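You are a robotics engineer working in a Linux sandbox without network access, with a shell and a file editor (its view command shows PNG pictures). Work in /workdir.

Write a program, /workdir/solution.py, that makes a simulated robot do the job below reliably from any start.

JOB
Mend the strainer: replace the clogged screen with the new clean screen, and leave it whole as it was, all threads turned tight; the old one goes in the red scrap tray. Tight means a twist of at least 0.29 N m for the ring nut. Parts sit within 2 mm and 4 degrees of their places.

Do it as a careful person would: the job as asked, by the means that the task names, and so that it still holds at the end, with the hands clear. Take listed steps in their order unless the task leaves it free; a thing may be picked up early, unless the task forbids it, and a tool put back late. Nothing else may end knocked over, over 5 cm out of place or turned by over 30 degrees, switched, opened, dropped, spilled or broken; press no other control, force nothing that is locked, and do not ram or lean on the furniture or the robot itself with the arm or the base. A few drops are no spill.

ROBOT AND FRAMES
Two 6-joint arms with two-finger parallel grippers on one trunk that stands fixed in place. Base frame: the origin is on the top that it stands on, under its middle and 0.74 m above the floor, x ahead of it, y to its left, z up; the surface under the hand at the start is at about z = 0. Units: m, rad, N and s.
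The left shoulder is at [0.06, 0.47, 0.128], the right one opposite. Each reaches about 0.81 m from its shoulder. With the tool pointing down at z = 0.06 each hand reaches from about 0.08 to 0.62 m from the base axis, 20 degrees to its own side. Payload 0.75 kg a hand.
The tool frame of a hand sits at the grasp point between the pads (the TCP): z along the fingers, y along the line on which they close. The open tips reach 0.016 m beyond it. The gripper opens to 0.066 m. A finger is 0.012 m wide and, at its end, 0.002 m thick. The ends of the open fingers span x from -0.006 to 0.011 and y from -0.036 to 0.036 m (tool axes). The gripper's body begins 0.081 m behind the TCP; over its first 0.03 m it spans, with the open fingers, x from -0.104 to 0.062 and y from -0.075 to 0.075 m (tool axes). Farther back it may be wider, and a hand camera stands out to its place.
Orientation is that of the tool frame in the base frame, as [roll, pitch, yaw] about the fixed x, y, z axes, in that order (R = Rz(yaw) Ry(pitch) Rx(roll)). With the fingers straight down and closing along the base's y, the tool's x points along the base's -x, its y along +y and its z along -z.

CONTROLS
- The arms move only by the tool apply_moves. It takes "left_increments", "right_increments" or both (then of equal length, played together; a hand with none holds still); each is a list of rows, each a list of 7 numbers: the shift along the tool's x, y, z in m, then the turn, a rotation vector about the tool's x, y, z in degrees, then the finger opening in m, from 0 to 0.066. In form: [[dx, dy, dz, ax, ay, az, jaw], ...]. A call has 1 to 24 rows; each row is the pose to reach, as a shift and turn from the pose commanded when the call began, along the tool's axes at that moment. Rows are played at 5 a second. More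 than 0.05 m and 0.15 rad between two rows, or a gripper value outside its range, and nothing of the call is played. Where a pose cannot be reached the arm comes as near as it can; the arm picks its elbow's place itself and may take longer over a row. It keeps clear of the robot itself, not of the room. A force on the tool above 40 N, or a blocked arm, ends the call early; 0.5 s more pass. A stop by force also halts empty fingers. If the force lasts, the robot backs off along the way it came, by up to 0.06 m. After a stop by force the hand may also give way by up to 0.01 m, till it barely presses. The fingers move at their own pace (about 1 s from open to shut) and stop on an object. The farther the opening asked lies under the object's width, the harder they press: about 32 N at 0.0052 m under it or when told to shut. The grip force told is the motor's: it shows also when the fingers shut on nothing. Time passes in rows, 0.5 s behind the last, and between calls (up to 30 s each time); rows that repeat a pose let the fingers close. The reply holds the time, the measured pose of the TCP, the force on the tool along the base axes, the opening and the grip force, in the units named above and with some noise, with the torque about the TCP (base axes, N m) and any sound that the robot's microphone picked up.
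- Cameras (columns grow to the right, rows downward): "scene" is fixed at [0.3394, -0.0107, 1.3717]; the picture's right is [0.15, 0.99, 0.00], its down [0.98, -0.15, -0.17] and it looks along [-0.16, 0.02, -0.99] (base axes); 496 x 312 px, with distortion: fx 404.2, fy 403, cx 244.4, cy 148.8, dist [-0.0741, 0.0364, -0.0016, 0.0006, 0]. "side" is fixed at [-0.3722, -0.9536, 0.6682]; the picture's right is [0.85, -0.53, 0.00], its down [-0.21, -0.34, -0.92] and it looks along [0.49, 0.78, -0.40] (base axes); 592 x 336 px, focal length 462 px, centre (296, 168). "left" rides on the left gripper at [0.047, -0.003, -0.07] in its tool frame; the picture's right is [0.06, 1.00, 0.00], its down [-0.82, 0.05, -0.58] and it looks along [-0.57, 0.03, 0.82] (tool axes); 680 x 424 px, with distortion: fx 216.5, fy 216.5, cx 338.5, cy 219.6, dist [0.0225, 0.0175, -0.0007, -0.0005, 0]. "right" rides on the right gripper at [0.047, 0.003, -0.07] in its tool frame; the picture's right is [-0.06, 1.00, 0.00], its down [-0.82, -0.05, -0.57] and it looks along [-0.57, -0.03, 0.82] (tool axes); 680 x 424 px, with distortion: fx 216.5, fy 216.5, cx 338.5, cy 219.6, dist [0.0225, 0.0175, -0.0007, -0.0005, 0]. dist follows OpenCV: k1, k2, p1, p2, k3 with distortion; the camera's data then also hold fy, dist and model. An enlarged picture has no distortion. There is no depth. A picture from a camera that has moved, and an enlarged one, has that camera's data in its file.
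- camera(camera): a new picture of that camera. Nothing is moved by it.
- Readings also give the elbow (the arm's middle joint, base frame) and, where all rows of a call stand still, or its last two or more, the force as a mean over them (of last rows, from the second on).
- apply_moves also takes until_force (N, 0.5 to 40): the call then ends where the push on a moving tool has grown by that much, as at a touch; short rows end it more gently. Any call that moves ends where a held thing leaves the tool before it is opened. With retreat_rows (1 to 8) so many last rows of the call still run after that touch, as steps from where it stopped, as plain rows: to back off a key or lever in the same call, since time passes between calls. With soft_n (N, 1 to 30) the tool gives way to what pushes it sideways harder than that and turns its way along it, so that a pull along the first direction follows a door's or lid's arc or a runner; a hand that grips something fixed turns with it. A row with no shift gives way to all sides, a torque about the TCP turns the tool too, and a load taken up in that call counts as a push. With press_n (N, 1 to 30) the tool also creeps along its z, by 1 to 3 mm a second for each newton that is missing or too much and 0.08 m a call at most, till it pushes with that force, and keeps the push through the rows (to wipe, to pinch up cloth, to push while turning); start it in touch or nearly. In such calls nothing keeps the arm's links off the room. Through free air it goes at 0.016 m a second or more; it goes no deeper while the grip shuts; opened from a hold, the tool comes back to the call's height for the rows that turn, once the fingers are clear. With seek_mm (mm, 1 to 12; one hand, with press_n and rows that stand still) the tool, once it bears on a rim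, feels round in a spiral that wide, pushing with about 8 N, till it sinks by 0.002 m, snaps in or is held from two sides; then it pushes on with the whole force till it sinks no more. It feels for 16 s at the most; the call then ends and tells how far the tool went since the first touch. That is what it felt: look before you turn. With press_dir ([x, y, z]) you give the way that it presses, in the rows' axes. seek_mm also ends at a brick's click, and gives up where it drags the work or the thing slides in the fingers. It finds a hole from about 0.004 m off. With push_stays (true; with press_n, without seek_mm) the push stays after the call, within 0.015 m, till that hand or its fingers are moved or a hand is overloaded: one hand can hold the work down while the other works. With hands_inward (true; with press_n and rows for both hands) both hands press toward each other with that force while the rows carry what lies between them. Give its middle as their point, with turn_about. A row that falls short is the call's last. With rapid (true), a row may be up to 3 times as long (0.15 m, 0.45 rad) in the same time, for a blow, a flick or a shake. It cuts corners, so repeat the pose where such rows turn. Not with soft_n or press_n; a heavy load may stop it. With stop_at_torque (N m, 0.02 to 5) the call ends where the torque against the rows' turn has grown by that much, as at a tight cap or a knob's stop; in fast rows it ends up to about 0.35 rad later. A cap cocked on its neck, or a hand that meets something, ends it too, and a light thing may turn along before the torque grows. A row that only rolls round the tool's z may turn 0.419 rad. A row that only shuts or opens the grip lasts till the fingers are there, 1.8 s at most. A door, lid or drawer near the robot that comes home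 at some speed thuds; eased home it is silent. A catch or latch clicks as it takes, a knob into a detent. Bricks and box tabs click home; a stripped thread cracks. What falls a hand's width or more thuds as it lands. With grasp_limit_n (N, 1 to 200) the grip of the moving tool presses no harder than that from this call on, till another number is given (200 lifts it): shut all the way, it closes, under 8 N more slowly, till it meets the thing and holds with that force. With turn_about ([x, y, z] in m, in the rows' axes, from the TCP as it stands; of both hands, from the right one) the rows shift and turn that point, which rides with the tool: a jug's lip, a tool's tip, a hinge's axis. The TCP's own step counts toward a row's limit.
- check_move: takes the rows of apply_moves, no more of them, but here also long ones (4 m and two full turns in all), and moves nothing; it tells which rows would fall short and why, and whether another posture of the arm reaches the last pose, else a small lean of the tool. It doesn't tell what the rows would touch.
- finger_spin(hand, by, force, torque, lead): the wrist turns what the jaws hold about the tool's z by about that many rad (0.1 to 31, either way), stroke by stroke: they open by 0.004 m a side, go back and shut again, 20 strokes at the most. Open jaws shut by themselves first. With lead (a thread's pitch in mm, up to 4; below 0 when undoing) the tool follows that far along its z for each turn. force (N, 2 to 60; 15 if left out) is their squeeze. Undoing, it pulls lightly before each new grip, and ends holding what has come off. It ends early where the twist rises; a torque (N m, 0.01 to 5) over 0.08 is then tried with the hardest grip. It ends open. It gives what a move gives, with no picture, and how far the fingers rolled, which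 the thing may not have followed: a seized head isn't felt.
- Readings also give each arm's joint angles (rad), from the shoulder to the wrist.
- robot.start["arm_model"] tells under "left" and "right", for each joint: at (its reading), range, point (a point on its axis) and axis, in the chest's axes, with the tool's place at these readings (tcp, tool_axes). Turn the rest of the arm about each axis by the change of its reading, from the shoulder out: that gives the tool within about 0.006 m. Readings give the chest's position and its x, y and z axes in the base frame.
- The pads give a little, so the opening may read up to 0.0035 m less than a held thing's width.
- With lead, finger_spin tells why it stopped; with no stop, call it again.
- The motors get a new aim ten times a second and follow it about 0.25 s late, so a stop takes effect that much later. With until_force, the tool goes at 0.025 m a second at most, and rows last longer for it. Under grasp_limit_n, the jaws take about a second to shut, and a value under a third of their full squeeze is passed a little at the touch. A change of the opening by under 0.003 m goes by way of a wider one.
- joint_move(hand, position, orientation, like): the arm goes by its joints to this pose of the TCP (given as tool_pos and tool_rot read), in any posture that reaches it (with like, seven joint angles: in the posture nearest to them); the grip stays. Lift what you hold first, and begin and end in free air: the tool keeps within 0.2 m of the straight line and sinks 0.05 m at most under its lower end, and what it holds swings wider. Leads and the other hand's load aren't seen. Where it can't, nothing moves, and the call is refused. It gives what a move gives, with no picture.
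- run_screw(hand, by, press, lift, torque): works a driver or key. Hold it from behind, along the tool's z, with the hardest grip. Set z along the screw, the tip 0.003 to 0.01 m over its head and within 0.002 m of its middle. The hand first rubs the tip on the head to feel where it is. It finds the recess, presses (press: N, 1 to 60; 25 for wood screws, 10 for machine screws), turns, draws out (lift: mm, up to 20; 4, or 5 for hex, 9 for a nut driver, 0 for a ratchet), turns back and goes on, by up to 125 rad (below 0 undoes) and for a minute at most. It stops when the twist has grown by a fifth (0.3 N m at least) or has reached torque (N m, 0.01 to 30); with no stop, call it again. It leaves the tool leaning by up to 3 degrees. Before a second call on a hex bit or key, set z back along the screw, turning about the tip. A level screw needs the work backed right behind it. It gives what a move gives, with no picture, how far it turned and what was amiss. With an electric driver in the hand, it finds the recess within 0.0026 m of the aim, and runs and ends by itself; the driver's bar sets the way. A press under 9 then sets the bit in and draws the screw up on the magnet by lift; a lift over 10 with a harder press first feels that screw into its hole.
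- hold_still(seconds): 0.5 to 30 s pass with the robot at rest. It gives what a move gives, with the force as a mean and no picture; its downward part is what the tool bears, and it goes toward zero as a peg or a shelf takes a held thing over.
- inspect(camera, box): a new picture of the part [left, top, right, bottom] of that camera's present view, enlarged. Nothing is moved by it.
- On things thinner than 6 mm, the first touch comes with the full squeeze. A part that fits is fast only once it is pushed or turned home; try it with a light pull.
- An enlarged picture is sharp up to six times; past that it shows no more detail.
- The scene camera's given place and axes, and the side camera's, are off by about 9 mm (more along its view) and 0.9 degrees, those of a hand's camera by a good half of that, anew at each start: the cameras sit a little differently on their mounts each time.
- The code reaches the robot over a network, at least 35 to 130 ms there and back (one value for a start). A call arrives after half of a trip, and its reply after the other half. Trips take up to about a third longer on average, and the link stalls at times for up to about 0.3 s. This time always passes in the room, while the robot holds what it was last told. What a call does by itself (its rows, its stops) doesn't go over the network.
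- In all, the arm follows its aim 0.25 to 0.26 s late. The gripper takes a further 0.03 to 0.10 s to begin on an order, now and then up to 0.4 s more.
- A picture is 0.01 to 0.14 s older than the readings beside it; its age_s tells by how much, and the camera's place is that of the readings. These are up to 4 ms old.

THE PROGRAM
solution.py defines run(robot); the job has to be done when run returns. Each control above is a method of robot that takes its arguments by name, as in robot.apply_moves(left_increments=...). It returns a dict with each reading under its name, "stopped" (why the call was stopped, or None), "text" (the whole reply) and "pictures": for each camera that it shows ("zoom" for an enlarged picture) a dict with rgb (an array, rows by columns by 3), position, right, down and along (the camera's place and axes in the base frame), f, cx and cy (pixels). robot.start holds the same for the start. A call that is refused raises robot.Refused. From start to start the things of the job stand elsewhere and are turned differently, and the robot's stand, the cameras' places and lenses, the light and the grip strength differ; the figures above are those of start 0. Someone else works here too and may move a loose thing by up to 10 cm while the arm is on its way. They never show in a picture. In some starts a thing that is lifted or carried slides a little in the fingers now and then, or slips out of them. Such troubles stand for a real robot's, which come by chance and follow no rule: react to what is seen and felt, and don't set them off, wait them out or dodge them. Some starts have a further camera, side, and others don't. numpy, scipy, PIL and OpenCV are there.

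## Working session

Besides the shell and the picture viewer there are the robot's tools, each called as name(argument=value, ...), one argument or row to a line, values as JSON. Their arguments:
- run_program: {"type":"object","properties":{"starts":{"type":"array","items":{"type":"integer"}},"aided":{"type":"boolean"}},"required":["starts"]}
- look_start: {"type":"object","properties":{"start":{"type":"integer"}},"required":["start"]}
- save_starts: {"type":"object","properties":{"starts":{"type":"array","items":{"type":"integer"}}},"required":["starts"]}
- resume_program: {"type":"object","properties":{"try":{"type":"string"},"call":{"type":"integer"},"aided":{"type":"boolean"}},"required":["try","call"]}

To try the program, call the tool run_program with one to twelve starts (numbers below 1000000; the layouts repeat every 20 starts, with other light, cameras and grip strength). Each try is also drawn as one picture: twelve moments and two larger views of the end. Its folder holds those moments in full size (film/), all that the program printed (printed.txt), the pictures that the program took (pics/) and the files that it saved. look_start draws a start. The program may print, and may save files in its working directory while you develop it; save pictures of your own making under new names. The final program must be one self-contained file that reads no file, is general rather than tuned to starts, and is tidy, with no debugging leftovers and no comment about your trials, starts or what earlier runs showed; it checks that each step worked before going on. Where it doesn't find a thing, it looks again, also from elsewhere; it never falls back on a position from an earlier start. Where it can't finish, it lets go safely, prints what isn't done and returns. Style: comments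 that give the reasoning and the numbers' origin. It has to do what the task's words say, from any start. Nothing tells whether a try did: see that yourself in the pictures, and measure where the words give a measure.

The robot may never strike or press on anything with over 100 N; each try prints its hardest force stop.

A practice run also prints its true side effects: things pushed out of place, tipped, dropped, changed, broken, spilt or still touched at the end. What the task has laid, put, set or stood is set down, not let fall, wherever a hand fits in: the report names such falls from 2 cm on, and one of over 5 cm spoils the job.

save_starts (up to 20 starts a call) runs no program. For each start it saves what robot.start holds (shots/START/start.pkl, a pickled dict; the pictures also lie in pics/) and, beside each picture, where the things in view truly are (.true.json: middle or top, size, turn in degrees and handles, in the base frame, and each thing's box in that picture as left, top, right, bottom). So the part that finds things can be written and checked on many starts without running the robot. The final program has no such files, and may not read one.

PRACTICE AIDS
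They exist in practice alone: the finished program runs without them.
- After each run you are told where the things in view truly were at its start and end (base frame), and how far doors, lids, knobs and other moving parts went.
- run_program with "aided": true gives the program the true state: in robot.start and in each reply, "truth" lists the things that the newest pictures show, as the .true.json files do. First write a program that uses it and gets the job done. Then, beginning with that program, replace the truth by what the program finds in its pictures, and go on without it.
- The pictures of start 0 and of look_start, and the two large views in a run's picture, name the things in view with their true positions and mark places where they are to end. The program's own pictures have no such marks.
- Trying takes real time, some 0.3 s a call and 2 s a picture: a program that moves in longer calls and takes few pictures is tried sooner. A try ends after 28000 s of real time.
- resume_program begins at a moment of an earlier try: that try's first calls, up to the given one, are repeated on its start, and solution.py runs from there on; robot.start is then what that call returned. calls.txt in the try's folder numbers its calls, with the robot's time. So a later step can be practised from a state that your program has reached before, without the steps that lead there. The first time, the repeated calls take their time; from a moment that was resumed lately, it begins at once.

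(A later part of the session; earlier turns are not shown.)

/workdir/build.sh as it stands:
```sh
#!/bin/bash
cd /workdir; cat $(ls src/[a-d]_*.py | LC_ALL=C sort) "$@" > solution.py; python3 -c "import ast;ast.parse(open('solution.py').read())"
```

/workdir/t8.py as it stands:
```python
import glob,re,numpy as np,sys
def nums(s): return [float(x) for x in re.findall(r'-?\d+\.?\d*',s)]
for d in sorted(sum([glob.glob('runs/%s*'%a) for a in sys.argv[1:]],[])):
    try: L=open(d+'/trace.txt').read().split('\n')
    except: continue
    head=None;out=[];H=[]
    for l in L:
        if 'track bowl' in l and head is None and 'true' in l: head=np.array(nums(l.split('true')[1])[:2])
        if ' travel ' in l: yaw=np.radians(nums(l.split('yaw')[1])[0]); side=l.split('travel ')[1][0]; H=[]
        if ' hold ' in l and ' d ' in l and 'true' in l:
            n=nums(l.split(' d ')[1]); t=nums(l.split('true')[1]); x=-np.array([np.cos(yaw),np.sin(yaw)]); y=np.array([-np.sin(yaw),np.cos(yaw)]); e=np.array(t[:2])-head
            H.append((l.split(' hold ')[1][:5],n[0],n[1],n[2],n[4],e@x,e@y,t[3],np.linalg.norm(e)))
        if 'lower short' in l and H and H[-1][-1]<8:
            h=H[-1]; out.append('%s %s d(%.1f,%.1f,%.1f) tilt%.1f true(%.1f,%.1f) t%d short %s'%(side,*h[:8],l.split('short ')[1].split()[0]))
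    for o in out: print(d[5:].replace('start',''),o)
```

```bash
cd /workdir && cat src/d_c_job.py dev.py sm.py
```

```text
# ---------------------------------------------------------------- the job

LEAD = 3 * MM                   # the thread's pitch
THREAD_TURNS = 3.4              # the nut comes free after 3 to 3.4 turns
STROKE = 150 * DEG
NUT_GRIP = 10 * MM              # over the nut's middle: the fingertips end 3 mm above its lower edge
# Torque readings (N m). They hold up to 0.15 of the wrist's own friction, so TIGHT leaves well over
# the 0.29 asked for; the fingers slip on the nut at about 0.9. A free nut runs at under 0.1.
TIGHT, ENOUGH, JAMMED = 0.6, 0.48, 0.35
TRAY_FLOOR = 4 * MM
MISHAPS = 15                    # how many are put right before the job is given up


class Job(Carrier):

    def __init__(self, robot):
        super().__init__(robot)
        self.turns_on = THREAD_TURNS    # how far the nut has to be undone to come free
        self.scrapped = self.seated = self.tight = False

    # -- the nut

    def stroke_range(self):
        """The headings between which the hand turns on the nut with most room around it."""
        yaws = self.turner.bearing(self.plate[:3, 3]) + np.arange(-135, 136, 15) * DEG
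        poses = [self.at_nut(NUT_TIGHT, yaw) for yaw in yaws]
        costs = self.room.crowding(poses, finger_points(OPEN), self.names_at_strainer()).sum(0)
        costs += 0.01 * abs(yaws - yaws.mean())
        low = yaws[np.convolve(costs, np.ones(round(STROKE / (15 * DEG)) + 1), "valid").argmin()]
        return low, low + STROKE

    def at_nut(self, z, yaw):
        return downward(self.plate[:2, 3], z + NUT_GRIP, yaw)

    def nut_height(self, z):
        """The height of the nut's middle, expected at z; the picture tells it to about 1.5 mm."""
        seen = self.examine(self.turner, COVER, self.on_head(z))
        if seen is None or apart(seen, self.plate) > 3 * MM or seen[2, 3] > NUT_LOOSE + 5 * MM:
            self.forget(COVER)
            raise Mishap("the ring nut does not sit squarely on the strainer")
        z = np.clip(seen[2, 3], NUT_TIGHT, NUT_LOOSE)
        self.remember(COVER, self.on_head(z))
        return z

    def reach_nut(self, yaw):
        """Come down over the bowl; the open fingers have only 3.5 mm to spare beside the nut. Gives its height."""
        arm, z = self.turner, np.clip(self.locate(COVER)[2, 3], NUT_TIGHT, NUT_LOOSE)
        self.travel(arm, raised(self.at_nut(z, yaw), 0.08))
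        for height in (0.08, 0.03):
            arm.settle(raised(self.at_nut(z, yaw), height), 1 * MM)
            z = self.nut_height(z)
        arm.settle(raised(self.at_nut(z, yaw), 0.03))
        arm.settle(self.at_nut(z, yaw), pace=6 * MM)
        return z

    def grip_nut(self, z, yaw):
        arm = self.turner
        arm.settle(self.at_nut(z, yaw), 1 * MM)
        arm.set_jaw(0.0)
        if abs(arm.width - 58 * MM) > 3 * MM:
            raise Mishap("the fingers did not close on the ring nut")

    def release_nut(self):
        self.turner.relax()
        self.turner.set_jaw(OPEN)

    def roll(self, angle, rise, pace=0.125, **options):
        """Turn the gripped nut about the vertical; above 0 undoes. Gives the angle turned and why it stopped."""
        arm = self.turner
        before = arm.pose
        stop = arm.play(arm.line(arm.aim, raised(spun(arm.aimed, angle), rise), turn_pace=pace), blind=True, **options)
        turned = difference(arm.pose, before)[5]
        self.turns_on -= turned / (2 * np.pi)
        return turned, stop

    def wind_up(self, limit):
        """Tighten a degree at a time, which adds about 0.05 N m, up to limit. Gives the most that was felt."""
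        arm, most = self.turner, 0.0
        for _ in range(20):
            self.roll(-1 * DEG, 0.0)
            arm.read(self.robot.hold_still(seconds=0.6))
            most = max(most, arm.reply[arm.side + "_wrist_torque"][2])
            if most >= limit:
                break
        return most

    def unscrew(self):
        low, _ = self.stroke_range()
        z = self.reach_nut(low)
        while self.turns_on > 0:
            self.grip_nut(z, low)
            rise = min(LEAD * STROKE / (2 * np.pi), NUT_LOOSE - z)
            _, stop = self.roll(STROKE, rise)
            self.release_nut()
            if stop:
                raise Mishap(f"undoing the ring nut was stopped: {stop}")
            z = self.nut_height(z + rise)
        self.turner.move(raised(self.turner.pose, 0.07), pace=0.012)

    # -- the steps

    def take_cover_off(self):
        if self.turns_on > 0:
            self.unscrew()
        self.glance(TRAY)
        if not self.scrapped:
            self.glance(CLEAN)
        goals = self.parking(self.turner, COVER)
        arm = self.pick(COVER, goals)
        # A light pull: of 8 mm commanded, a free bowl rises by 4 mm or more, one on the thread by under 1.5.
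        before = arm.pose
        arm.move(raised(arm.aimed, 8 * MM), pace=2 * MM, blind=True)
        if arm.pose[2, 3] - before[2, 3] < 2.5 * MM:
            arm.relax()
            self.let_go(arm, before @ arm.held)
            self.turns_on = 0.8
            raise Mishap("the ring nut is still on its thread")
        self.lift(arm, 0.065)
        goal = self.hover(arm, goals, 0.025)
        self.align(arm, raised(goal, 0.015))
        self.lower(arm, goal)
        self.let_go(arm, goal)

    def scrap_clogged(self):
        arm = self.pick(CLOGGED, CLOGGED.rests(self.measure(TRAY)[:3, 3], TRAY_FLOOR))
        self.lift(arm, 0.035)
        for _ in range(3):
            tray = self.locate(TRAY)
            goal = self.hover(arm, CLOGGED.rests(tray[:3, 3], TRAY_FLOOR), 0.06)
            self.check_hold(arm)
            view = arm.picture(around(tray, (0.1, 0.09), (0, 0.02)))
            # The hand hides too much of the tray to measure it anew, but a shift of 15 mm shows.
            if overlap(view, TRAY, tray, [silhouette(view, apply(arm.pose @ arm.held, CLOGGED.points))]) > 0.75:
                break
            self.forget(TRAY)
        else:
            raise Mishap("the scrap tray does not show under the hand")
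        self.align(arm, raised(goal, 0.045))
        self.align(arm, raised(goal, 0.012))
        self.lower(arm, goal)
        self.let_go(arm, goal)
        self.check_scrap()

    def check_scrap(self):
        self.scrapped = False
        x, y, z = (inverse(self.measure(TRAY)) @ self.measure(CLOGGED))[:3, 3]
        # Within the walls (120 x 100 mm inside), and no higher than when it stands on the floor.
        if abs(x) > 0.055 or abs(y) > 0.045 or z > 0.022:
            raise Mishap("the clogged screen is not in the tray")
        self.scrapped = True

    def is_seated(self, pose):
        """A screen that has missed the spigot stands 8 mm high or leans."""
        return (pose is not None and apart(pose, self.plate) < 2 * MM and lean(pose) < 3.5 * DEG
                and abs(pose[2, 3] - SCREEN_SEATED) < 3 * MM)

    def check_clean(self, arm, least):
        """Look through the bowl for the clean screen's yellow top ring, at least this strong."""
        ring = apply(self.on_head(SCREEN_SEATED), prism(14.5, 28, 28))
        view = arm.picture(around(self.plate, (0.03, 0.03), (0.06, 0.1)))
        if np.median(sample(yellow(view), view.project(ring))) < least:
            self.seated = False
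            self.forget(CLEAN)
            raise Mishap("the clean screen does not show through the bowl")

    def bring_over_head(self, arm, z, height):
        """Align the load this high over its place on the head, where its middle is at z. Gives that place."""
        goal = self.hover(arm, [self.on_head(z)], height)
        self.align(arm, raised(goal, height))
        return goal

    def set_on_head(self, arm, goal, height):
        """Align the load once more at this height, lower it to goal and let go.

        The bowl goes in only within 2 mm, else it stays 5.5 mm high on the rim: then feel around.
        """
        shifts = [np.r_[2 * MM * heading(angle * DEG), 0, 0, 0, 0] for angle in (0, 120, 240, 60, 180, 300)]
        for shift in [np.zeros(6)] * 2 + shifts:
            place = nudged(goal, shift)
            self.align(arm, raised(place, height))
            if self.lower(arm, place) < 4 * MM:
                self.let_go(arm, goal)
                return
            arm.move(raised(place, height) @ inverse(arm.held), pace=4 * MM)
        raise Mishap(f"the {arm.load.name} does not go all the way down")

    def seat_clean(self):
        goal = self.on_head(SCREEN_SEATED)
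        if CLEAN not in self.places or not self.at_strainer(self.places[CLEAN]):
            self.glance(CLEAN)
        if self.is_seated(self.locate(CLEAN)):
            arm = self.overlook(self.plate[:2, 3])
        else:
            arm = self.pick(CLEAN, [goal])
            self.lift(arm, 0.03, firm=True)
            self.set_on_head(arm, self.bring_over_head(arm, SCREEN_SEATED, 0.03), 0.014)
        self.forget(CLEAN)
        seen = self.examine(arm, CLEAN, goal)
        if seen is not None:
            self.remember(CLEAN, seen)
        if not self.is_seated(seen):
            raise Mishap("the clean screen is not seated")
        self.seated = True

    def put_cover_on(self):
        arm = self.pick(COVER, [self.on_head(NUT_TIGHT)])
        self.lift(arm, 0.03, firm=True)
        goal = self.bring_over_head(arm, NUT_TIGHT, 0.08)       # 23 mm over the screen
        self.check_clean(arm, 0.1)
        self.set_on_head(arm, goal, 0.014)                      # 5 mm over the thread
        self.turns_on = 0.0
        self.check_clean(arm, 0.4)

    def screw_on(self):
        _, high = self.stroke_range()
        z = self.reach_nut(high)
        for _ in range(16):
            self.grip_nut(z, high)
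            # Slowly where the thread may catch or bottom, as the stop comes 0.3 s late. The hand sinks
            # a little faster than the thread, which keeps the nut pressed onto it.
            pace = 0.125 if NUT_TIGHT + 2.5 * MM < z < NUT_LOOSE - 2 * MM else 0.06
            turned, stop = self.roll(-STROKE, -2 * MM, pace, stop_at_torque=0.2)
            z += LEAD * turned / (2 * np.pi)
            torque = self.wind_up(TIGHT if z < NUT_TIGHT + 3 * MM else JAMMED) if stop else 0.0
            self.release_nut()
            z = self.nut_height(z)
            if z < NUT_TIGHT + 3 * MM:
                if torque >= ENOUGH:
                    self.tight = True
                    return
            elif torque >= JAMMED or self.turns_on > 1.5 + (NUT_LOOSE - z) / LEAD:
                break
        self.turns_on = min(self.turns_on, 0.4 + (NUT_LOOSE - z) / LEAD)
        self.seated = False
        raise Mishap("the ring nut does not run down its thread")

    def clear_away(self):
        self.recover()
        self.check_scrap()

    def next_step(self):
        """What is to be done next, going by what has been seen; a mishap may so lead back a step."""
        if STRAINER not in self.room.posts:
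            return self.survey
        if self.tight:
            return self.clear_away if self.scrapped else self.scrap_clogged
        if self.at_strainer(self.locate(COVER)):
            return self.screw_on if self.seated else self.take_cover_off
        if not self.scrapped:
            return self.scrap_clogged
        return self.put_cover_on if self.seated else self.seat_clean

    def mend(self):
        for mishaps in range(MISHAPS + 1):
            try:
                if mishaps:
                    self.recover()
                while (step := self.next_step()) != self.clear_away:
                    step()
                return self.clear_away()
            except Mishap as mishap:
                print(f"Trying again: {mishap}.")
                if self.turns_on <= 0:
                    self.seated = False     # whatever went wrong may have knocked the screen
        raise Failed("too many mishaps")

    def left_to_do(self):
        steps = {"the clogged screen is not in the tray": self.scrapped,
                 "the clean screen is not known to be seated": self.seated,
                 "the ring nut has not been tightened on it": self.tight}
        return [text for text, done in steps.items() if not done]


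def run(robot):
    job = Job(robot)
    try:
        job.mend()
        print("Done: the clean screen is in, the nut is tight and the clogged screen is in the tray.")
    except (Failed, robot.Refused) as failure:
        print(f"Stopped, as {failure}. Not done: {'; '.join(job.left_to_do()) or 'the last check'}.")
    for _ in range(3):
        try:
            job.recover()
            for arm in job.arms:
                job.withdraw(arm)
            return
        except (Failed, robot.Refused) as failure:
            print(f"The hands are not yet clear: {failure}.")


import pickle,time,inspect as _insp
np.set_printoptions(precision=1,suppress=True,linewidth=200)
STATE=dict(truth={},t=0,n=0);OUT=open('trace.txt','w')
def note(*a):
    OUT.write(' '.join(['%.0f #%d'%(STATE['t'],STATE['n'])]+[str(x) for x in a])+'\n'); OUT.flush()
_print=print
def print(*a,**k):
    note('PRINT',*a); STATE['p']=STATE.get('p',0)+1
    if STATE['p']<5 or not a[0].startswith('Try'): _print(*a,**k)
KNOWN=('time','left','right','chest','stopped','text','pictures','truth')
class Spy:
    def __init__(s,r): s.r=r; s.start=r.start; s.Refused=r.Refused; s.see(r.start)
    def see(s,rep):
        STATE['t']=rep.get('time',STATE['t'])
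        if rep.get('truth'): STATE['truth']={t['name']:t for t in rep['truth']}
        if rep.get('stopped'): note('STOP',rep['stopped'])
        extra={k:v for k,v in rep.items() if not k.startswith(KNOWN) and k not in('arm_model','taken','stops so far') and ' times;' not in k}
        if extra: note('EXTRA',str(extra)[:300])
    def __getattr__(s,n):
        f=getattr(s.r,n)
        def g(**k):
            rep=f(**k); STATE['n']+=1; s.see(rep); return rep
        return g
TN={'clean screen':'clean screen','clogged screen':'clogged screen','bowl with its nut':'ring nut','scrap tray':'scrap tray'}
def tru(thing):
    t=STATE['truth'].get(TN[thing.name]); return '' if t is None else ('true',np.array(t['centre'])*1000,t.get('tilt'))
def store(tag,view,**k):
    ok,png=cv2.imencode('.png',view.rgb); pic={a:b for a,b in view.picture.items() if a!='rgb'}
    e=dict(tag=tag,png=png,picture=pic,pose=view.pose,white=view.bench_colour,fingers=view.fingers,truth=STATE['truth'],n=STATE['n'],plate=STATE.get('job') and STATE['job'].plate,**k)
    with open('log.pkl','ab') as f: pickle.dump(e,f)
    STATE['k']=STATE.get('k',-1)+1; return STATE['k']
_near,_recognise,_refine,_search,_cand=fit_near,recognise,refine_plate,search_plate,candidates
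def fit_near(view,thing,pose,spread,reach,pivot=None):
    p,b=r=_near(view,thing,pose,spread,reach,pivot); STATE['b']=b
    if b>MISFIT: p=None
    if _insp.currentframe().f_back.f_back.f_code.co_name!='recognise':
        k=store('track',view,thing=thing.name,points=thing.points,pivot=pivot,start=pose,spread=spread,reach=reach,result=p,badness=b)
        note('[%d]'%k,'track' if pivot is None else 'hold' if spread is IN_HAND else 'pivot' if spread is PIVOTED else 'slid',thing.name[:7],*(('NONE',) if p is None else ('d',difference(p,pose)[:3]*1000,difference(p,pose)[3:]/DEG,'at',p[:3,3]*1000)),'bad %.2f'%b,*tru(thing))
    return r
def recognise(view,thing,near,floor=0.0,leaning=False):
    STATE['b']=9; p=_recognise(view,thing,near,floor,leaning); k=store('recognise',view,floor=floor,leaning=leaning,thing=thing.name,near=near,result=p)
    note('[%d] recog'%k,thing.name[:7],*(('NONE',) if p is None else (p[:3,3]*1000,round(float(lean(p)/DEG)))),'bad %.2f'%STATE['b'],*tru(thing)); return p
def refine_plate(view,plate,spread,reach=3*MM):
    p,n=_refine(view,plate,spread,reach)
    if _insp.currentframe().f_back.f_code.co_name=='sight': note('   sight',n,difference(p,plate)[:3]*1000,difference(p,plate)[3:]/DEG,'[%d]'%store('search',view,place=plate[:2,3],result=plate) if n<3 else '')
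    return p,n
_overlap=overlap
def overlap(view,thing,pose,hidden):
    r=_overlap(view,thing,pose,hidden); k=store('track',view,thing=thing.name,points=thing.points,pivot=None,start=pose,spread=STAYING,reach=.01,result=None); note('[%d] overlap %.2f'%(k,r),pose[:3,3]*1000,*tru(thing)); return r
def search_plate(view,place):
    p=_search(view,place); k=store('search',view,place=place,result=p); note('[%d] search'%k,place*1000,'NONE' if p is None else p[:3,3]*1000); return p
def candidates(view,thing):
    c=_cand(view,thing); k=store('cand',view,thing=thing.name,result=c); note('[%d] cand'%k,thing.name[:7],(np.array(c[:3])*1000).round().tolist(),*tru(thing)); return c
def _wrap(cls,name,after=None):
    f=getattr(cls,name); static=isinstance(_insp.getattr_static(cls,name),staticmethod)
    def g(self,*a,**k):
        if cls is Job: STATE['job']=self
        if after is None: note('==',name)
        r=f(*a,**k) if static else f(self,*a,**k)
        if after: after(self,r,*a)
        return r
    setattr(cls,name,g)
def pose_s(p): return '%s yaw %.0f pitch %.0f'%(p[:3,3]*1000,np.arctan2(p[0,1],p[1,1])/-DEG,lean(p)/DEG)
for n in('survey','take_cover_off','scrap_clogged','seat_clean','put_cover_on','screw_on','unscrew','recover','clear_away'):
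    if hasattr(Job,n): _wrap(Job,n)
_wrap(Job,'travel',lambda j,r,arm,g:note('travel',arm.side,pose_s(g),'miss',difference(g,arm.pose)[:3]*1000))
_wrap(Job,'stroke_range',lambda j,r:note('range',np.array(r)/DEG))
_wrap(Job,'lower',lambda j,r,arm,g:note('lower short %.1f'%(r*1000),'miss',difference(g,arm.pose@arm.held)[:2]*1000))
_wrap(Job,'wind_up',lambda j,r,l:note('wind_up',l,r,'turns %.2f'%j.turns_on))
_wrap(Job,'calibrate',lambda j,r,arm:note('calib',arm.side,len(arm.sightings),arm.calibration[:6]/DEG,arm.calibration[6:]*1000,j.plate[:3,3]*1000,'mount',difference(arm.mount,arm.told_mount)[:3]*1000))
_wrap(Arm,'set_jaw',lambda a,r,w:note('jaw',a.side,pose_s(a.pose),'w %.1f'%(a.width*1000),a.reply[a.side+'_grip_force']))
_wrap(Arm,'settle',lambda a,r,g,*x:note('   settle',difference(g,a.pose)[:3]*1000))
_wrap(Job,'check_clean',lambda j,r,arm,l:0)
_med=np.median
def sample_spy(f):
    def g(image,pixels):
        r=f(image,pixels)
        if _insp.currentframe().f_back.f_code.co_name=='check_clean': note('ring',np.percentile(r,[10,50,90])*100)
        return r
    return g
sample=sample_spy(sample)
_mv=Arm.move
def mv(a,g,pace=.025,blind=False):
    _mv(a,g,pace,blind)
    if blind: note('      lag %.1f z %.1f'%((a.pose[2,3]-a.aimed[2,3])*1000,a.pose[2,3]*1000),a.reply[a.side+'_wrist_force'])
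Arm.move=mv
_play=Arm.play; PL=[]
def play(a,path,blind=False,band=FRICTION_BAND,**o):
    q0,aim0=a.q,a.aim; r=_play(a,path,blind,band,**o) if band is not FRICTION_BAND else _play(a,path,blind,**o)
    PL.append(dict(side=a.side,q0=q0,aim0=aim0,path=np.array(path),q=a.q,aim=a.aim,blind=blind,band=band,stop=r,load=a.load and a.load.name,jaw=a.jaw,n=STATE['n'])); return r
Arm.play=play
_run=run
def run(robot):
    t=time.process_time()
    try: _run(Spy(robot))
    finally:
        j=STATE.get('job'); note('cpu',time.process_time()-t)
        pickle.dump(PL,open('play.pkl','wb'))
        if j: pickle.dump(dict(solid=np.packbits(j.room.solid),posts=j.room.posts),open('room.pkl','wb'))
"""sm.py runs... : one block per run with anomalies"""
import sys,glob,re,numpy as np
def nums(s): return [float(x) for x in re.findall(r'-?\d+\.?\d*',s)]
for a in sys.argv[1:]:
  for d in sorted(glob.glob('runs/%s*'%a)):
    L=open(d+'/trace.txt').read().split('\n'); out=[]
    bad=[(float(re.search(r'bad ([\d.]+)',l)[1]),l) for l in L if ' bad ' in l and 'NONE' not in l]
    sights=[int(l.split('sight')[1].split()[0]) for l in L if '  sight' in l]
    shorts=[l.split('short ')[1].split()[0] for l in L if 'lower short' in l]
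    wind=[l.split('wind_up ')[1] for l in L if 'wind_up' in l]
    cal=[l.split('calib ')[1].split()[1] for l in L if 'calib ' in l]
    grips=[nums(l.split(' w ')[1])[1] for l in L if ' jaw ' in l]
    none=[re.search(r'\[(\d+)\] (\w+) ?(\w*)',l).groups() for l in L if 'NONE' in l]
    hold=[nums(l.split(' d ')[1])[:6] for l in L if ' hold ' in l and ' d ' in l]
    miss=[np.abs(nums(l.split('miss')[1])).max() for l in L if ' travel ' in l]
    print('%s t=%s cal=%s grip=%.0f sights<3:%d/%d short=%s wind=%s travelmiss=%.0f'%(d[5:],L[-2].split()[0],''.join(cal),max(grips or [0]),sum(s<3 for s in sights),len(sights),' '.join(shorts),wind,max(miss or [0])))
    print('   holdmax',np.abs(hold).max(0).round(1).tolist() if hold else None,'bad>.3:',[re.search(r'\[(\d+)\] (\w+) (\w+)',l).expand(r'\1:\3')+'=%.2f'%b for b,l in bad if b>.3][:8],'NONE:',[':'.join(n) for n in none][:12])
    print('   ring',[l.split('ring ')[1] for l in L if ' ring [' in l])
    for l in L:
        if ('PRINT' in l and 'Done' not in l) or 'EXTRA' in l or ('STOP' in l and 'torque grew' not in l): out.append(l[:170])
    for l in out[:4]: print('   ',l)
```

run_program(
  starts=[30,37,33,34,35,36],
  aided=true,
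)

```text
start 30: the program ran to its end; ended at 687 s after 378 calls; force stops 0; side effects: none; picture: runs/025_start30/film.png
truly, at the start (base frame, m): clean screen middle [0.322, 0.081, 0.028], turned -107.0 degrees; strainer bowl middle [0.2, 0.08, 0.071], turned -90.0 degrees; ring nut middle [0.2, 0.08, 0.046], turned -90.0 degrees; clogged screen middle [0.2, 0.08, 0.066], turned -90.0 degrees; red scrap tray top [0.35, -0.21, 0.004], turned -93.0 degrees; leaflet middle [0.505, 0.11, 0.133], turned -87.0 degrees; scrap tray middle [0.35, -0.21, 0.018], turned -93.0 degrees; descaler tub middle [0.585, -0.165, 0.048], turned -99.0 degrees; spring tub middle [0.51, -0.37, 0.03], turned -106.0 degrees; gaskets carton middle [0.605, -0.29, 0.025], turned -93.0 degrees; sealant bottle middle [0.445, 0.44, 0.051], turned -77.0 degrees; oil bottle middle [0.57, 0.395, 0.061], turned -79.0 degrees; washer tub middle [0.495, -0.46, 0.022], turned -109.0 degrees
truly, at the end (base frame, m): clean screen middle [0.2, 0.079, 0.066], turned 88.0 degrees; strainer bowl middle [0.2, 0.08, 0.071], turned -90.0 degrees; ring nut middle [0.2, 0.08, 0.046], turned 169.0 degrees; clogged screen middle [0.35, -0.212, 0.032], turned 75.0 degrees; red scrap tray top [0.35, -0.21, 0.004], turned -93.0 degrees; scrap tray middle [0.35, -0.21, 0.018], turned -93.0 degrees; sealant bottle middle [0.445, 0.44, 0.051], turned -77.0 degrees; leaflet middle [0.505, 0.11, 0.133], turned -87.0 degrees; spring tub middle [0.51, -0.37, 0.03], turned -106.0 degrees; o-ring tub middle [0.44, 0.525, 0.028], turned -74.0 degrees; washer tub middle [0.495, -0.46, 0.022], turned -109.0 degrees
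Done: the clean screen is in, the nut is tight and the clogged screen is in the tray.

start 37: the program ran to its end; ended at 660 s after 365 calls; force stops 0; side effects: none; picture: runs/025_start37/film.png
truly, at the start (base frame, m): clean screen middle [0.214, 0.049, 0.028], turned -105.0 degrees; strainer bowl middle [0.3, 0.08, 0.071], turned -90.0 degrees; ring nut middle [0.3, 0.08, 0.046], turned -90.0 degrees; clogged screen middle [0.3, 0.08, 0.066], turned -90.0 degrees; red scrap tray top [0.356, -0.083, 0.004], turned 58.0 degrees; scrap tray middle [0.356, -0.083, 0.018], turned 58.0 degrees; leaflet middle [0.571, 0.12, 0.133], turned -91.0 degrees; sealant bottle middle [0.545, 0.44, 0.051], turned -77.0 degrees; descaler tub middle [0.685, -0.165, 0.048], turned -99.0 degrees; o-ring tub middle [0.54, 0.525, 0.028], turned -74.0 degrees; oil bottle middle [0.67, 0.395, 0.061], turned -79.0 degrees; spring tub middle [0.61, -0.37, 0.03], turned -106.0 degrees
truly, at the end (base frame, m): clean screen middle [0.3, 0.08, 0.066], turned -100.0 degrees; strainer bowl middle [0.3, 0.079, 0.071], turned -92.0 degrees; ring nut middle [0.3, 0.08, 0.046], turned 167.0 degrees; clogged screen middle [0.357, -0.08, 0.032], turned -90.0 degrees; red scrap tray top [0.356, -0.083, 0.004], turned 58.0 degrees; scrap tray middle [0.356, -0.083, 0.018], turned 58.0 degrees
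Done: the clean screen is in, the nut is tight and the clogged screen is in the tray.

start 33: the program ran to its end; ended at 679 s after 365 calls; force stops 0; side effects: none; picture: runs/025_start33/film.png
truly, at the start (base frame, m): clean screen middle [0.136, -0.089, 0.028], turned -123.0 degrees; strainer bowl middle [0.15, 0.03, 0.071], turned -90.0 degrees; ring nut middle [0.15, 0.03, 0.046], turned -90.0 degrees; clogged screen middle [0.15, 0.03, 0.066], turned -90.0 degrees; red scrap tray top [0.155, -0.212, 0.004], turned -103.0 degrees; leaflet middle [0.371, 0.096, 0.133], turned -93.0 degrees; descaler tub middle [0.535, -0.215, 0.048], turned -99.0 degrees; scrap tray middle [0.155, -0.212, 0.018], turned -103.0 degrees; spring tub middle [0.46, -0.42, 0.03], turned -106.0 degrees; gaskets carton middle [0.555, -0.34, 0.025], turned -93.0 degrees; washer tub middle [0.445, -0.51, 0.022], turned -109.0 degrees; sealant bottle middle [0.395, 0.39, 0.051], turned -77.0 degrees; hose tails carton middle [0.55, -0.49, 0.03], turned -86.0 degrees
truly, at the end (base frame, m): clean screen middle [0.15, 0.03, 0.066], turned 178.0 degrees; strainer bowl middle [0.15, 0.029, 0.071], turned 87.0 degrees; ring nut middle [0.15, 0.03, 0.046], turned -12.0 degrees; clogged screen middle [0.158, -0.209, 0.032], turned 179.0 degrees; red scrap tray top [0.155, -0.212, 0.004], turned -103.0 degrees; scrap tray middle [0.155, -0.212, 0.018], turned -103.0 degrees; sealant bottle middle [0.395, 0.39, 0.051], turned -77.0 degrees; leaflet middle [0.371, 0.096, 0.133], turned -93.0 degrees; o-ring tub middle [0.39, 0.475, 0.028], turned -74.0 degrees; spring tub middle [0.46, -0.42, 0.03], turned -106.0 degrees; grease tin middle [0.38, 0.57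, 0.024], turned -71.0 degrees; washer tub middle [0.445, -0.51, 0.022], turned -109.0 degrees; descaler tub middle [0.535, -0.215, 0.048], turned -99.0 degrees
Done: the clean screen is in, the nut is tight and the clogged screen is in the tray.

start 34: the program ran to its end; ended at 708 s after 369 calls; force stops 0; side effects: none; picture: runs/025_start34/film.png
truly, at the start (base frame, m): clean screen middle [0.072, 0.088, 0.028], turned 154.0 degrees; strainer bowl middle [0.2, 0.08, 0.071], turned -90.0 degrees; ring nut middle [0.2, 0.08, 0.046], turned -90.0 degrees; clogged screen middle [0.2, 0.08, 0.066], turned -90.0 degrees; red scrap tray top [0.35, -0.21, 0.004], turned -93.0 degrees; leaflet middle [0.379, 0.16, 0.133], turned -98.0 degrees; scrap tray middle [0.35, -0.21, 0.018], turned -93.0 degrees; descaler tub middle [0.585, -0.165, 0.048], turned -99.0 degrees; sealant bottle middle [0.445, 0.44, 0.051], turned -77.0 degrees; spring tub middle [0.51, -0.37, 0.03], turned -106.0 degrees; gaskets carton middle [0.605, -0.29, 0.025], turned -93.0 degrees; oil bottle middle [0.57, 0.395, 0.061], turned -79.0 degrees; o-ring tub middle [0.44, 0.525, 0.028], turned -74.0 degrees; washer tub middle [0.495, -0.46, 0.022], turned -109.0 degrees
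truly, at the end (base frame, m): clean screen middle [0.2, 0.08, 0.066], turned -59.0 degrees; strainer bowl middle [0.2, 0.079, 0.071], turned 89.0 degrees; ring nut middle [0.2, 0.08, 0.046], turned -10.0 degrees; clogged screen middle [0.349, -0.21, 0.032], turned -76.0 degrees; red scrap tray top [0.351, -0.21, 0.004], turned -93.0 degrees; leaflet middle [0.379, 0.16, 0.133], turned -98.0 degrees; scrap tray middle [0.351, -0.21, 0.018], turned -93.0 degrees; spring tub middle [0.51, -0.37, 0.03], turned -106.0 degrees; o-ring tub middle [0.44, 0.525, 0.028], turned -74.0 degrees; washer tub middle [0.495, -0.46, 0.022], turned -109.0 degrees
Trying again: the clean screen has moved.
Done: the clean screen is in, the nut is tight and the clogged screen is in the tray.

start 35: the program ran to its end; ended at 673 s after 365 calls; force stops 0; side effects: none; picture: runs/025_start35/film.png
truly, at the start (base frame, m): clean screen middle [0.24, 0.136, 0.028], turned -107.0 degrees; strainer bowl middle [0.25, 0.03, 0.071], turned -90.0 degrees; ring nut middle [0.25, 0.03, 0.046], turned -90.0 degrees; clogged screen middle [0.25, 0.03, 0.066], turned -90.0 degrees; red scrap tray top [0.232, -0.119, 0.004], turned -169.0 degrees; scrap tray middle [0.232, -0.119, 0.018], turned -169.0 degrees; leaflet middle [0.467, 0.043, 0.133], turned -92.0 degrees; sealant bottle middle [0.495, 0.39, 0.051], turned -77.0 degrees; descaler tub middle [0.635, -0.215, 0.048], turned -99.0 degrees; oil bottle middle [0.62, 0.345, 0.061], turned -79.0 degrees; o-ring tub middle [0.49, 0.475, 0.028], turned -74.0 degrees; spring tub middle [0.56, -0.42, 0.03], turned -106.0 degrees
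truly, at the end (base frame, m): clean screen middle [0.25, 0.03, 0.066], turned -151.0 degrees; strainer bowl middle [0.25, 0.03, 0.071], turned -92.0 degrees; ring nut middle [0.25, 0.03, 0.046], turned 167.0 degrees; clogged screen middle [0.234, -0.119, 0.032], turned 15.0 degrees; red scrap tray top [0.232, -0.119, 0.004], turned -169.0 degrees; scrap tray middle [0.232, -0.119, 0.018], turned -169.0 degrees; sealant bottle middle [0.495, 0.39, 0.051], turned -77.0 degrees; leaflet middle [0.467, 0.043, 0.133], turned -92.0 degrees; o-ring tub middle [0.49, 0.475, 0.028], turned -74.0 degrees
Done: the clean screen is in, the nut is tight and the clogged screen is in the tray.

start 36: the program ran to its end; ended at 654 s after 350 calls; force stops 0; side effects: none; picture: runs/025_start36/film.png
truly, at the start (base frame, m): clean screen middle [0.185, -0.058, 0.028], turned 97.0 degrees; strainer bowl middle [0.2, 0.08, 0.071], turned -90.0 degrees; ring nut middle [0.2, 0.08, 0.046], turned -90.0 degrees; clogged screen middle [0.2, 0.08, 0.066], turned -90.0 degrees; red scrap tray top [0.35, -0.21, 0.004], turned -93.0 degrees; leaflet middle [0.504, 0.128, 0.133], turned -100.0 degrees; scrap tray middle [0.35, -0.21, 0.018], turned -93.0 degrees; descaler tub middle [0.585, -0.165, 0.048], turned -99.0 degrees; sealant bottle middle [0.445, 0.44, 0.051], turned -77.0 degrees; spring tub middle [0.51, -0.37, 0.03], turned -106.0 degrees; oil bottle middle [0.57, 0.395, 0.061], turned -79.0 degrees; gaskets carton middle [0.605, -0.29, 0.025], turned -93.0 degrees; o-ring tub middle [0.44, 0.525, 0.028], turned -74.0 degrees
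truly, at the end (base frame, m): clean screen middle [0.2, 0.08, 0.066], turned 81.0 degrees; strainer bowl middle [0.2, 0.08, 0.071], turned 90.0 degrees; ring nut middle [0.2, 0.08, 0.046], turned -52.0 degrees; clogged screen middle [0.35, -0.21, 0.032], turned 120.0 degrees; red scrap tray top [0.35, -0.21, 0.004], turned -93.0 degrees; scrap tray middle [0.35, -0.21, 0.018], turned -93.0 degrees; sealant bottle middle [0.445, 0.44, 0.051], turned -77.0 degrees; leaflet middle [0.504, 0.128, 0.133], turned -100.0 degrees; spring tub middle [0.51, -0.37, 0.03], turned -106.0 degrees; o-ring tub middle [0.44, 0.525, 0.028], turned -74.0 degrees; washer tub middle [0.495, -0.46, 0.022], turned -109.0 degrees
Done: the clean screen is in, the nut is tight and the clogged screen is in the tray.
```

```bash
cd /workdir && python3 sm.py 025 && python3 t8.py 025 2>&1 | tail -30; grep -n "slid\|pivot" runs/025_start3[07]/trace.txt | cut -c1-200 | head -30
```

```text
025_start30 t=687 cal=44 grip=31 sights<3:10/36 short=-0.6 -2.2 -0.3 0.1 wind=['0.6 0.61 turns 3.02'] travelmiss=6
   holdmax [1.9, 0.6, 1.5, 0.3, 0.2, 0.0] bad>.3: ['40:clogged=0.31'] NONE: []
   ring ['[ 31.9  65.1 102.3]', '[ 88.5  95.8 112.7]']
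025_start33 t=679 cal=44 grip=33 sights<3:0/32 short=-0.6 1.1 -0.3 -0.1 wind=['0.6 0.6 turns 3.04'] travelmiss=6
   holdmax [2.3, 1.0, 1.8, 0.5, 0.4, 0.0] bad>.3: [] NONE: []
   ring ['[31.8 59.8 94.8]', '[ 89.2 107.4 118.2]']
025_start34 t=708 cal=44 grip=28 sights<3:0/32 short=-0.9 -1.4 -0.7 -0.2 wind=['0.6 0.61 turns 3.02'] travelmiss=8
   holdmax [3.5, 0.9, 2.7, 0.6, 0.5, 0.0] bad>.3: ['14:scrap=0.35', '29:scrap=0.36'] NONE: ['1:recog:bowl', '58:track:clean', '61:recog:clean']
   ring ['[ -0.   71.8 102.5]', '[ 92.1 104.5 117.4]']
    366 #192 PRINT Trying again: the clean screen has moved.
025_start35 t=673 cal=44 grip=34 sights<3:3/37 short=-0.5 -0.8 -0.5 -0.3 wind=['0.6 0.65 turns 3.02'] travelmiss=9
   holdmax [0.8, 0.4, 1.1, 0.2, 0.1, 0.0] bad>.3: ['29:scrap=0.36', '40:clogged=0.33'] NONE: ['15:track:clean']
   ring ['[31.  66.5 97.2]', '[ 94.6 104.7 115.2]']
025_start36 t=654 cal=44 grip=30 sights<3:0/32 short=-0.3 -2.2 -0.8 1.0 wind=['0.6 0.65 turns 3.11'] travelmiss=10
   holdmax [2.2, 0.8, 1.7, 0.3, 0.3, 0.0] bad>.3: [] NONE: []
   ring ['[ -0.   58.3 103.8]', '[ 87.1 101.4 115.8]']
025_start37 t=660 cal=44 grip=33 sights<3:0/34 short=-0.3 0.6 -0.4 4.4 -0.3 wind=['0.6 0.62 turns 3.03'] travelmiss=8
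   holdmax [1.1, 0.9, 0.8, 0.5, 0.1, 0.1] bad>.3: [] NONE: ['9:search:', '10:search:']
   ring ['[ -0.   69.7 113.7]', '[ 93.5 107.7 117.8]']
025_30 l clean d(0.4,-0.0,-0.9) tilt0.1 true(0.3,-1.0) t1 short -0.3
025_30 l bowl  d(-0.3,-0.6,0.2) tilt-0.1 true(-0.3,1.0) t0 short 0.1
025_33 r clean d(0.5,-0.0,-0.6) tilt0.1 true(0.0,0.0) t0 short -0.3
025_33 l bowl  d(0.1,0.5,-1.8) tilt-0.0 true(1.2,0.7) t1 short -0.1
025_34 l clean d(0.3,0.0,-0.3) tilt0.1 true(0.0,0.0) t1 short -0.7
025_34 l bowl  d(-0.5,-0.0,-0.3) tilt-0.1 true(0.0,0.0) t1 short -0.2
025_35 l clean d(-0.1,0.0,-0.6) tilt0.0 true(0.0,0.0) t0 short -0.5
025_35 l bowl  d(-0.3,-0.3,-0.1) tilt-0.1 true(-0.5,0.9) t1 short -0.3
025_36 l clean d(0.3,0.1,-0.7) tilt0.0 true(0.0,0.0) t0 short -0.8
025_36 l bowl  d(-0.2,-0.2,-1.2) tilt-0.1 true(-0.2,1.0) t1 short 1.0
025_37 l clean d(0.4,0.1,0.2) tilt0.1 true(0.0,0.0) t0 short -0.4
025_37 l bowl  d(-0.0,-0.3,0.1) tilt-0.0 true(0.0,0.0) t0 short 4.4
025_37 l bowl  d(0.3,-0.5,0.5) tilt0.0 true(0.0,0.0) t1 short -0.3
```

```bash
cd /workdir; grep -h -B3 -A12 "STOP" runs/017_start13/trace.txt | cut -c1-220 | head -50; grep -h "STOP" runs/*/trace.txt | sed 's/^[0-9]* #[0-9]* //' | cut -c1-90 | sed 's/[0-9.]\+/N/g' | sort | uniq -c; cat lv.py; ls runs/025_start30 runs/025_start30/film | head -40
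```

```text
250 #133 [40] track bowl wi d [-0.  -0.  -0.2] [-0.   0.1  0.9] at [154.2  36.1  55.1] bad 0.06 true [150.  30.  55.] 0
255 #137    settle [ 0.2 -1.4  0.6]
257 #138 jaw left [155.3  35.9  86.7] yaw -165 pitch 0 w 42.1 32.6
262 #140 STOP stopped in row 12 (left hand): the held thing left the tool; the commanded pose is now the measured one
262 #140 PRINT Trying again: the left arm was stopped: stopped in row 12 (left hand): the held thing left the tool; the commanded pose is now the measured one.
262 #140 == recover
266 #143 jaw left [153.6  37.4 157.2] yaw -165 pitch 1 w 65.8 0.0
269 #146 [41] cand bowl wi [] true [150.  30.  55.] 0
269 #147 [42] cand bowl wi [[152.0, 35.0], [20.0, 16.0], [-149.0, -13.0]] true [150.  30.  55.] 0
274 #148 travel left [151.8  34.6 150. ] yaw -78 pitch 0 miss [-0.6  0.3  4.2]
274 #149    sight 5 [ 1.  -1.4 -0. ] [ 0.1 -0.2 -0.1] 
274 #149 [43] track bowl wi d [-0.1  0.2 -0.7] [ 0.  -0.  -1.1] at [154.6  36.1  54.3] bad 0.03 true [150.  30.  55.] 0
274 #149 == take_cover_off
274 #150 [44] cand scrap t [[156.0, -206.0]] true [ 155. -212.   18.] 0
274 #151 [45] recog scrap t [ 160.4 -205.7   16.2] 0 bad 0.11 true [ 155. -212.   18.] 0
274 #152 [46] cand clean s [[139.0, -85.0]] true [136. -89.  28.] 0
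--
760 #455 [106] track bowl wi d [-0.4  0.5 -0.5] [0.  0.  0.8] at [154.3  36.4  45.4] bad 0.04 true [150.  30.  47.] 0
768 #458    settle [-0.5 -0.1 -0.1]
770 #459 jaw left [155.1  36.   56.1] yaw -63 pitch 0 w 57.9 32.8
778 #460 STOP stopped in row 24 (left hand): the torque grew by the amount asked; the commanded pose is now the measured one
800 #478 wind_up 0.6 0.68 turns 3.12
802 #480 jaw left [157.6  35.5  55.2] yaw -140 pitch 0 w 65.8 0.1
802 #481    sight 3 [-0.7 -0.8 -0. ] [-0.1 -0.1  0. ] 
802 #481 [107] track bowl wi d [-0.3  0.1  0. ] [0.  0.  0.8] at [154.4  35.9  45.4] bad 0.07 true [150.  30.  46.] 0
802 #481 == clear_away
802 #481 == recover
817 #488 travel left [200. 300. 300.] yaw -0 pitch 0 miss [ 0.2 -2.5 -1.7]
821 #489 travel right [ 163.3 -205.2  150. ] yaw 69 pitch 0 miss [-0.  -1.2  0.8]
821 #490 [108] track scrap t d [ 0.1 -0.1  0.2] [ 0. -0. -0.] at [ 163.3 -205.3   14.6] bad 0.00 true [ 155. -211.   18.] 0
823 #491 travel right [ 165.9 -205.6  150. ] yaw 68 pitch 0 miss [-0.6 -2.  -0.7]
823 #492 [109] track clogged d [ 0.1 -0.3 -0.2] [-0.1 -0.  -0.6] at [ 166.  -205.8   32.5] bad 0.01 true [ 158. -212.   32.] 0
823 #492 PRINT Done: the clean screen is in, the nut is tight and the clogged screen is in the tray.
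     18 STOP stopped in row N (left hand): the force on the tool passed its limit at N N (the rea
      1 STOP stopped in row N (left hand): the held thing left the tool; the commanded pose is no
     41 STOP stopped in row N (left hand): the torque grew by the amount asked; the commanded pos
      4 STOP stopped in row N (left hand): the torque grew by the amount asked; the commanded pose
      2 STOP stopped in row N (right hand): the force on the tool passed its limit at N N (the re
      2 STOP stopped in row N (right hand): the torque grew by the amount asked; the commanded po
      1 STOP stopped in row N (right hand): the torque grew by the amount asked; the commanded pos
"""lv.py RUN COLS WIDTH idx...  montage of log entries with overlays -> v/m.png"""
import sys,pickle,glob,numpy as np,cv2
def lib():
    ns={}; exec(''.join(open(f).read() for f in sorted(glob.glob('src/[a-d]_*.py'))),ns); return ns
def load(run):
    d=glob.glob("runs/%s*"%run if "_" not in run else "runs/%s_start%s"%tuple(run.split("_")))[0]; out=[]
    with open(d+'/log.pkl','rb') as f:
        while True:
            try: out.append(pickle.load(f))
            except EOFError: break
    return out
def view(S,e):
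    p=dict(e['picture']); p['rgb']=cv2.imdecode(e['png'],1); return S['View'](p,e['pose'],e['white'],e['fingers'])
def things(S): return {t.name:t for t in (S['CLEAN'],S['CLOGGED'],S['COVER'],S['TRAY'])}
def draw(S,e):
    v=view(S,e); im=v.rgb[...,::-1].copy(); T=things(S)
    def hull(pts,c): cv2.polylines(im,[(cv2.convexHull(np.clip(v.project(pts),-3000,3000).astype(np.float32))*8).astype(np.int32)],True,c,1,cv2.LINE_AA,3)
    if e['tag']=='track':
        hull(S['apply'](e['start'],e['points']),(0,200,255))
        if e['result'] is not None: hull(S['apply'](e['result'],e['points']),(0,255,0))
    if e['tag']=='recognise' and e['result'] is not None: hull(S['apply'](e['result'],T[e['thing']].points),(0,255,0))
    if e['tag']=='cand':
        for k,p in enumerate(e['result']): cv2.circle(im,tuple(int(x) for x in v.project(np.r_[p,0.035])),8,(0,255,0) if k==0 else (0,0,255),1)
    if e['tag']=='search' and e['result'] is not None:
        for p in v.project(S['apply'](e['result'],S['SCREWS'])): cv2.circle(im,tuple(int(x) for x in p),8,(0,255,0),1)
    if e['tag'] in('track','recognise'):
        m=(T[e['thing']].colour(v)>1).astype(np.uint8); cv2.drawContours(im,cv2.findContours(m,cv2.RETR_LIST,cv2.CHAIN_APPROX_NONE)[0],-1,(255,0,255),1)
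    for f in v.fingers: cv2.polylines(im,[f.astype(np.int32)],True,(255,255,255),1)
    return im
def montage(ims,cols,W,labels):
    H=int(W*0.75); rows=-(-len(ims)//cols); out=np.zeros((rows*H,cols*W,3),np.uint8)
    for k,(im,l) in enumerate(zip(ims,labels)):
        s=min(W/im.shape[1],H/im.shape[0]); im=cv2.resize(im,None,fx=s,fy=s,interpolation=cv2.INTER_AREA)[:H,:W]
        cv2.putText(im,l,(3,14),0,0.5,(0,0,0),3); cv2.putText(im,l,(3,14),0,0.5,(255,255,255),1)
        out[k//cols*H:k//cols*H+im.shape[0],k%cols*W:k%cols*W+im.shape[1]]=im
    cv2.imwrite('v/m.png',out)
if __name__=='__main__':
    S=lib(); ims=[];ls=[];L={}
    for a in sys.argv[4:]:
        r,i=(a.split(':') if ':' in a else (sys.argv[1],a))
        if r not in L: L[r]=load(r)
        e=L[r][int(i)]; ims.append(draw(S,e)); ls.append('%s %s %s'%(a,e['tag'],e.get('thing','')[:7]))
    montage(ims,int(sys.argv[2]),int(sys.argv[3]),ls)
runs/025_start30:
calls.txt
film
film.png
log.pkl
pics
play.pkl
printed.txt
room.pkl
solution.py
trace.txt

runs/025_start30/film:
00_0s.png
01_37s.png
02_61s.png
03_106s.png
04_139s.png
05_194s.png
06_233s.png
07_311s.png
08_369s.png
09_516s.png
10_614s.png
11_687s.png
```

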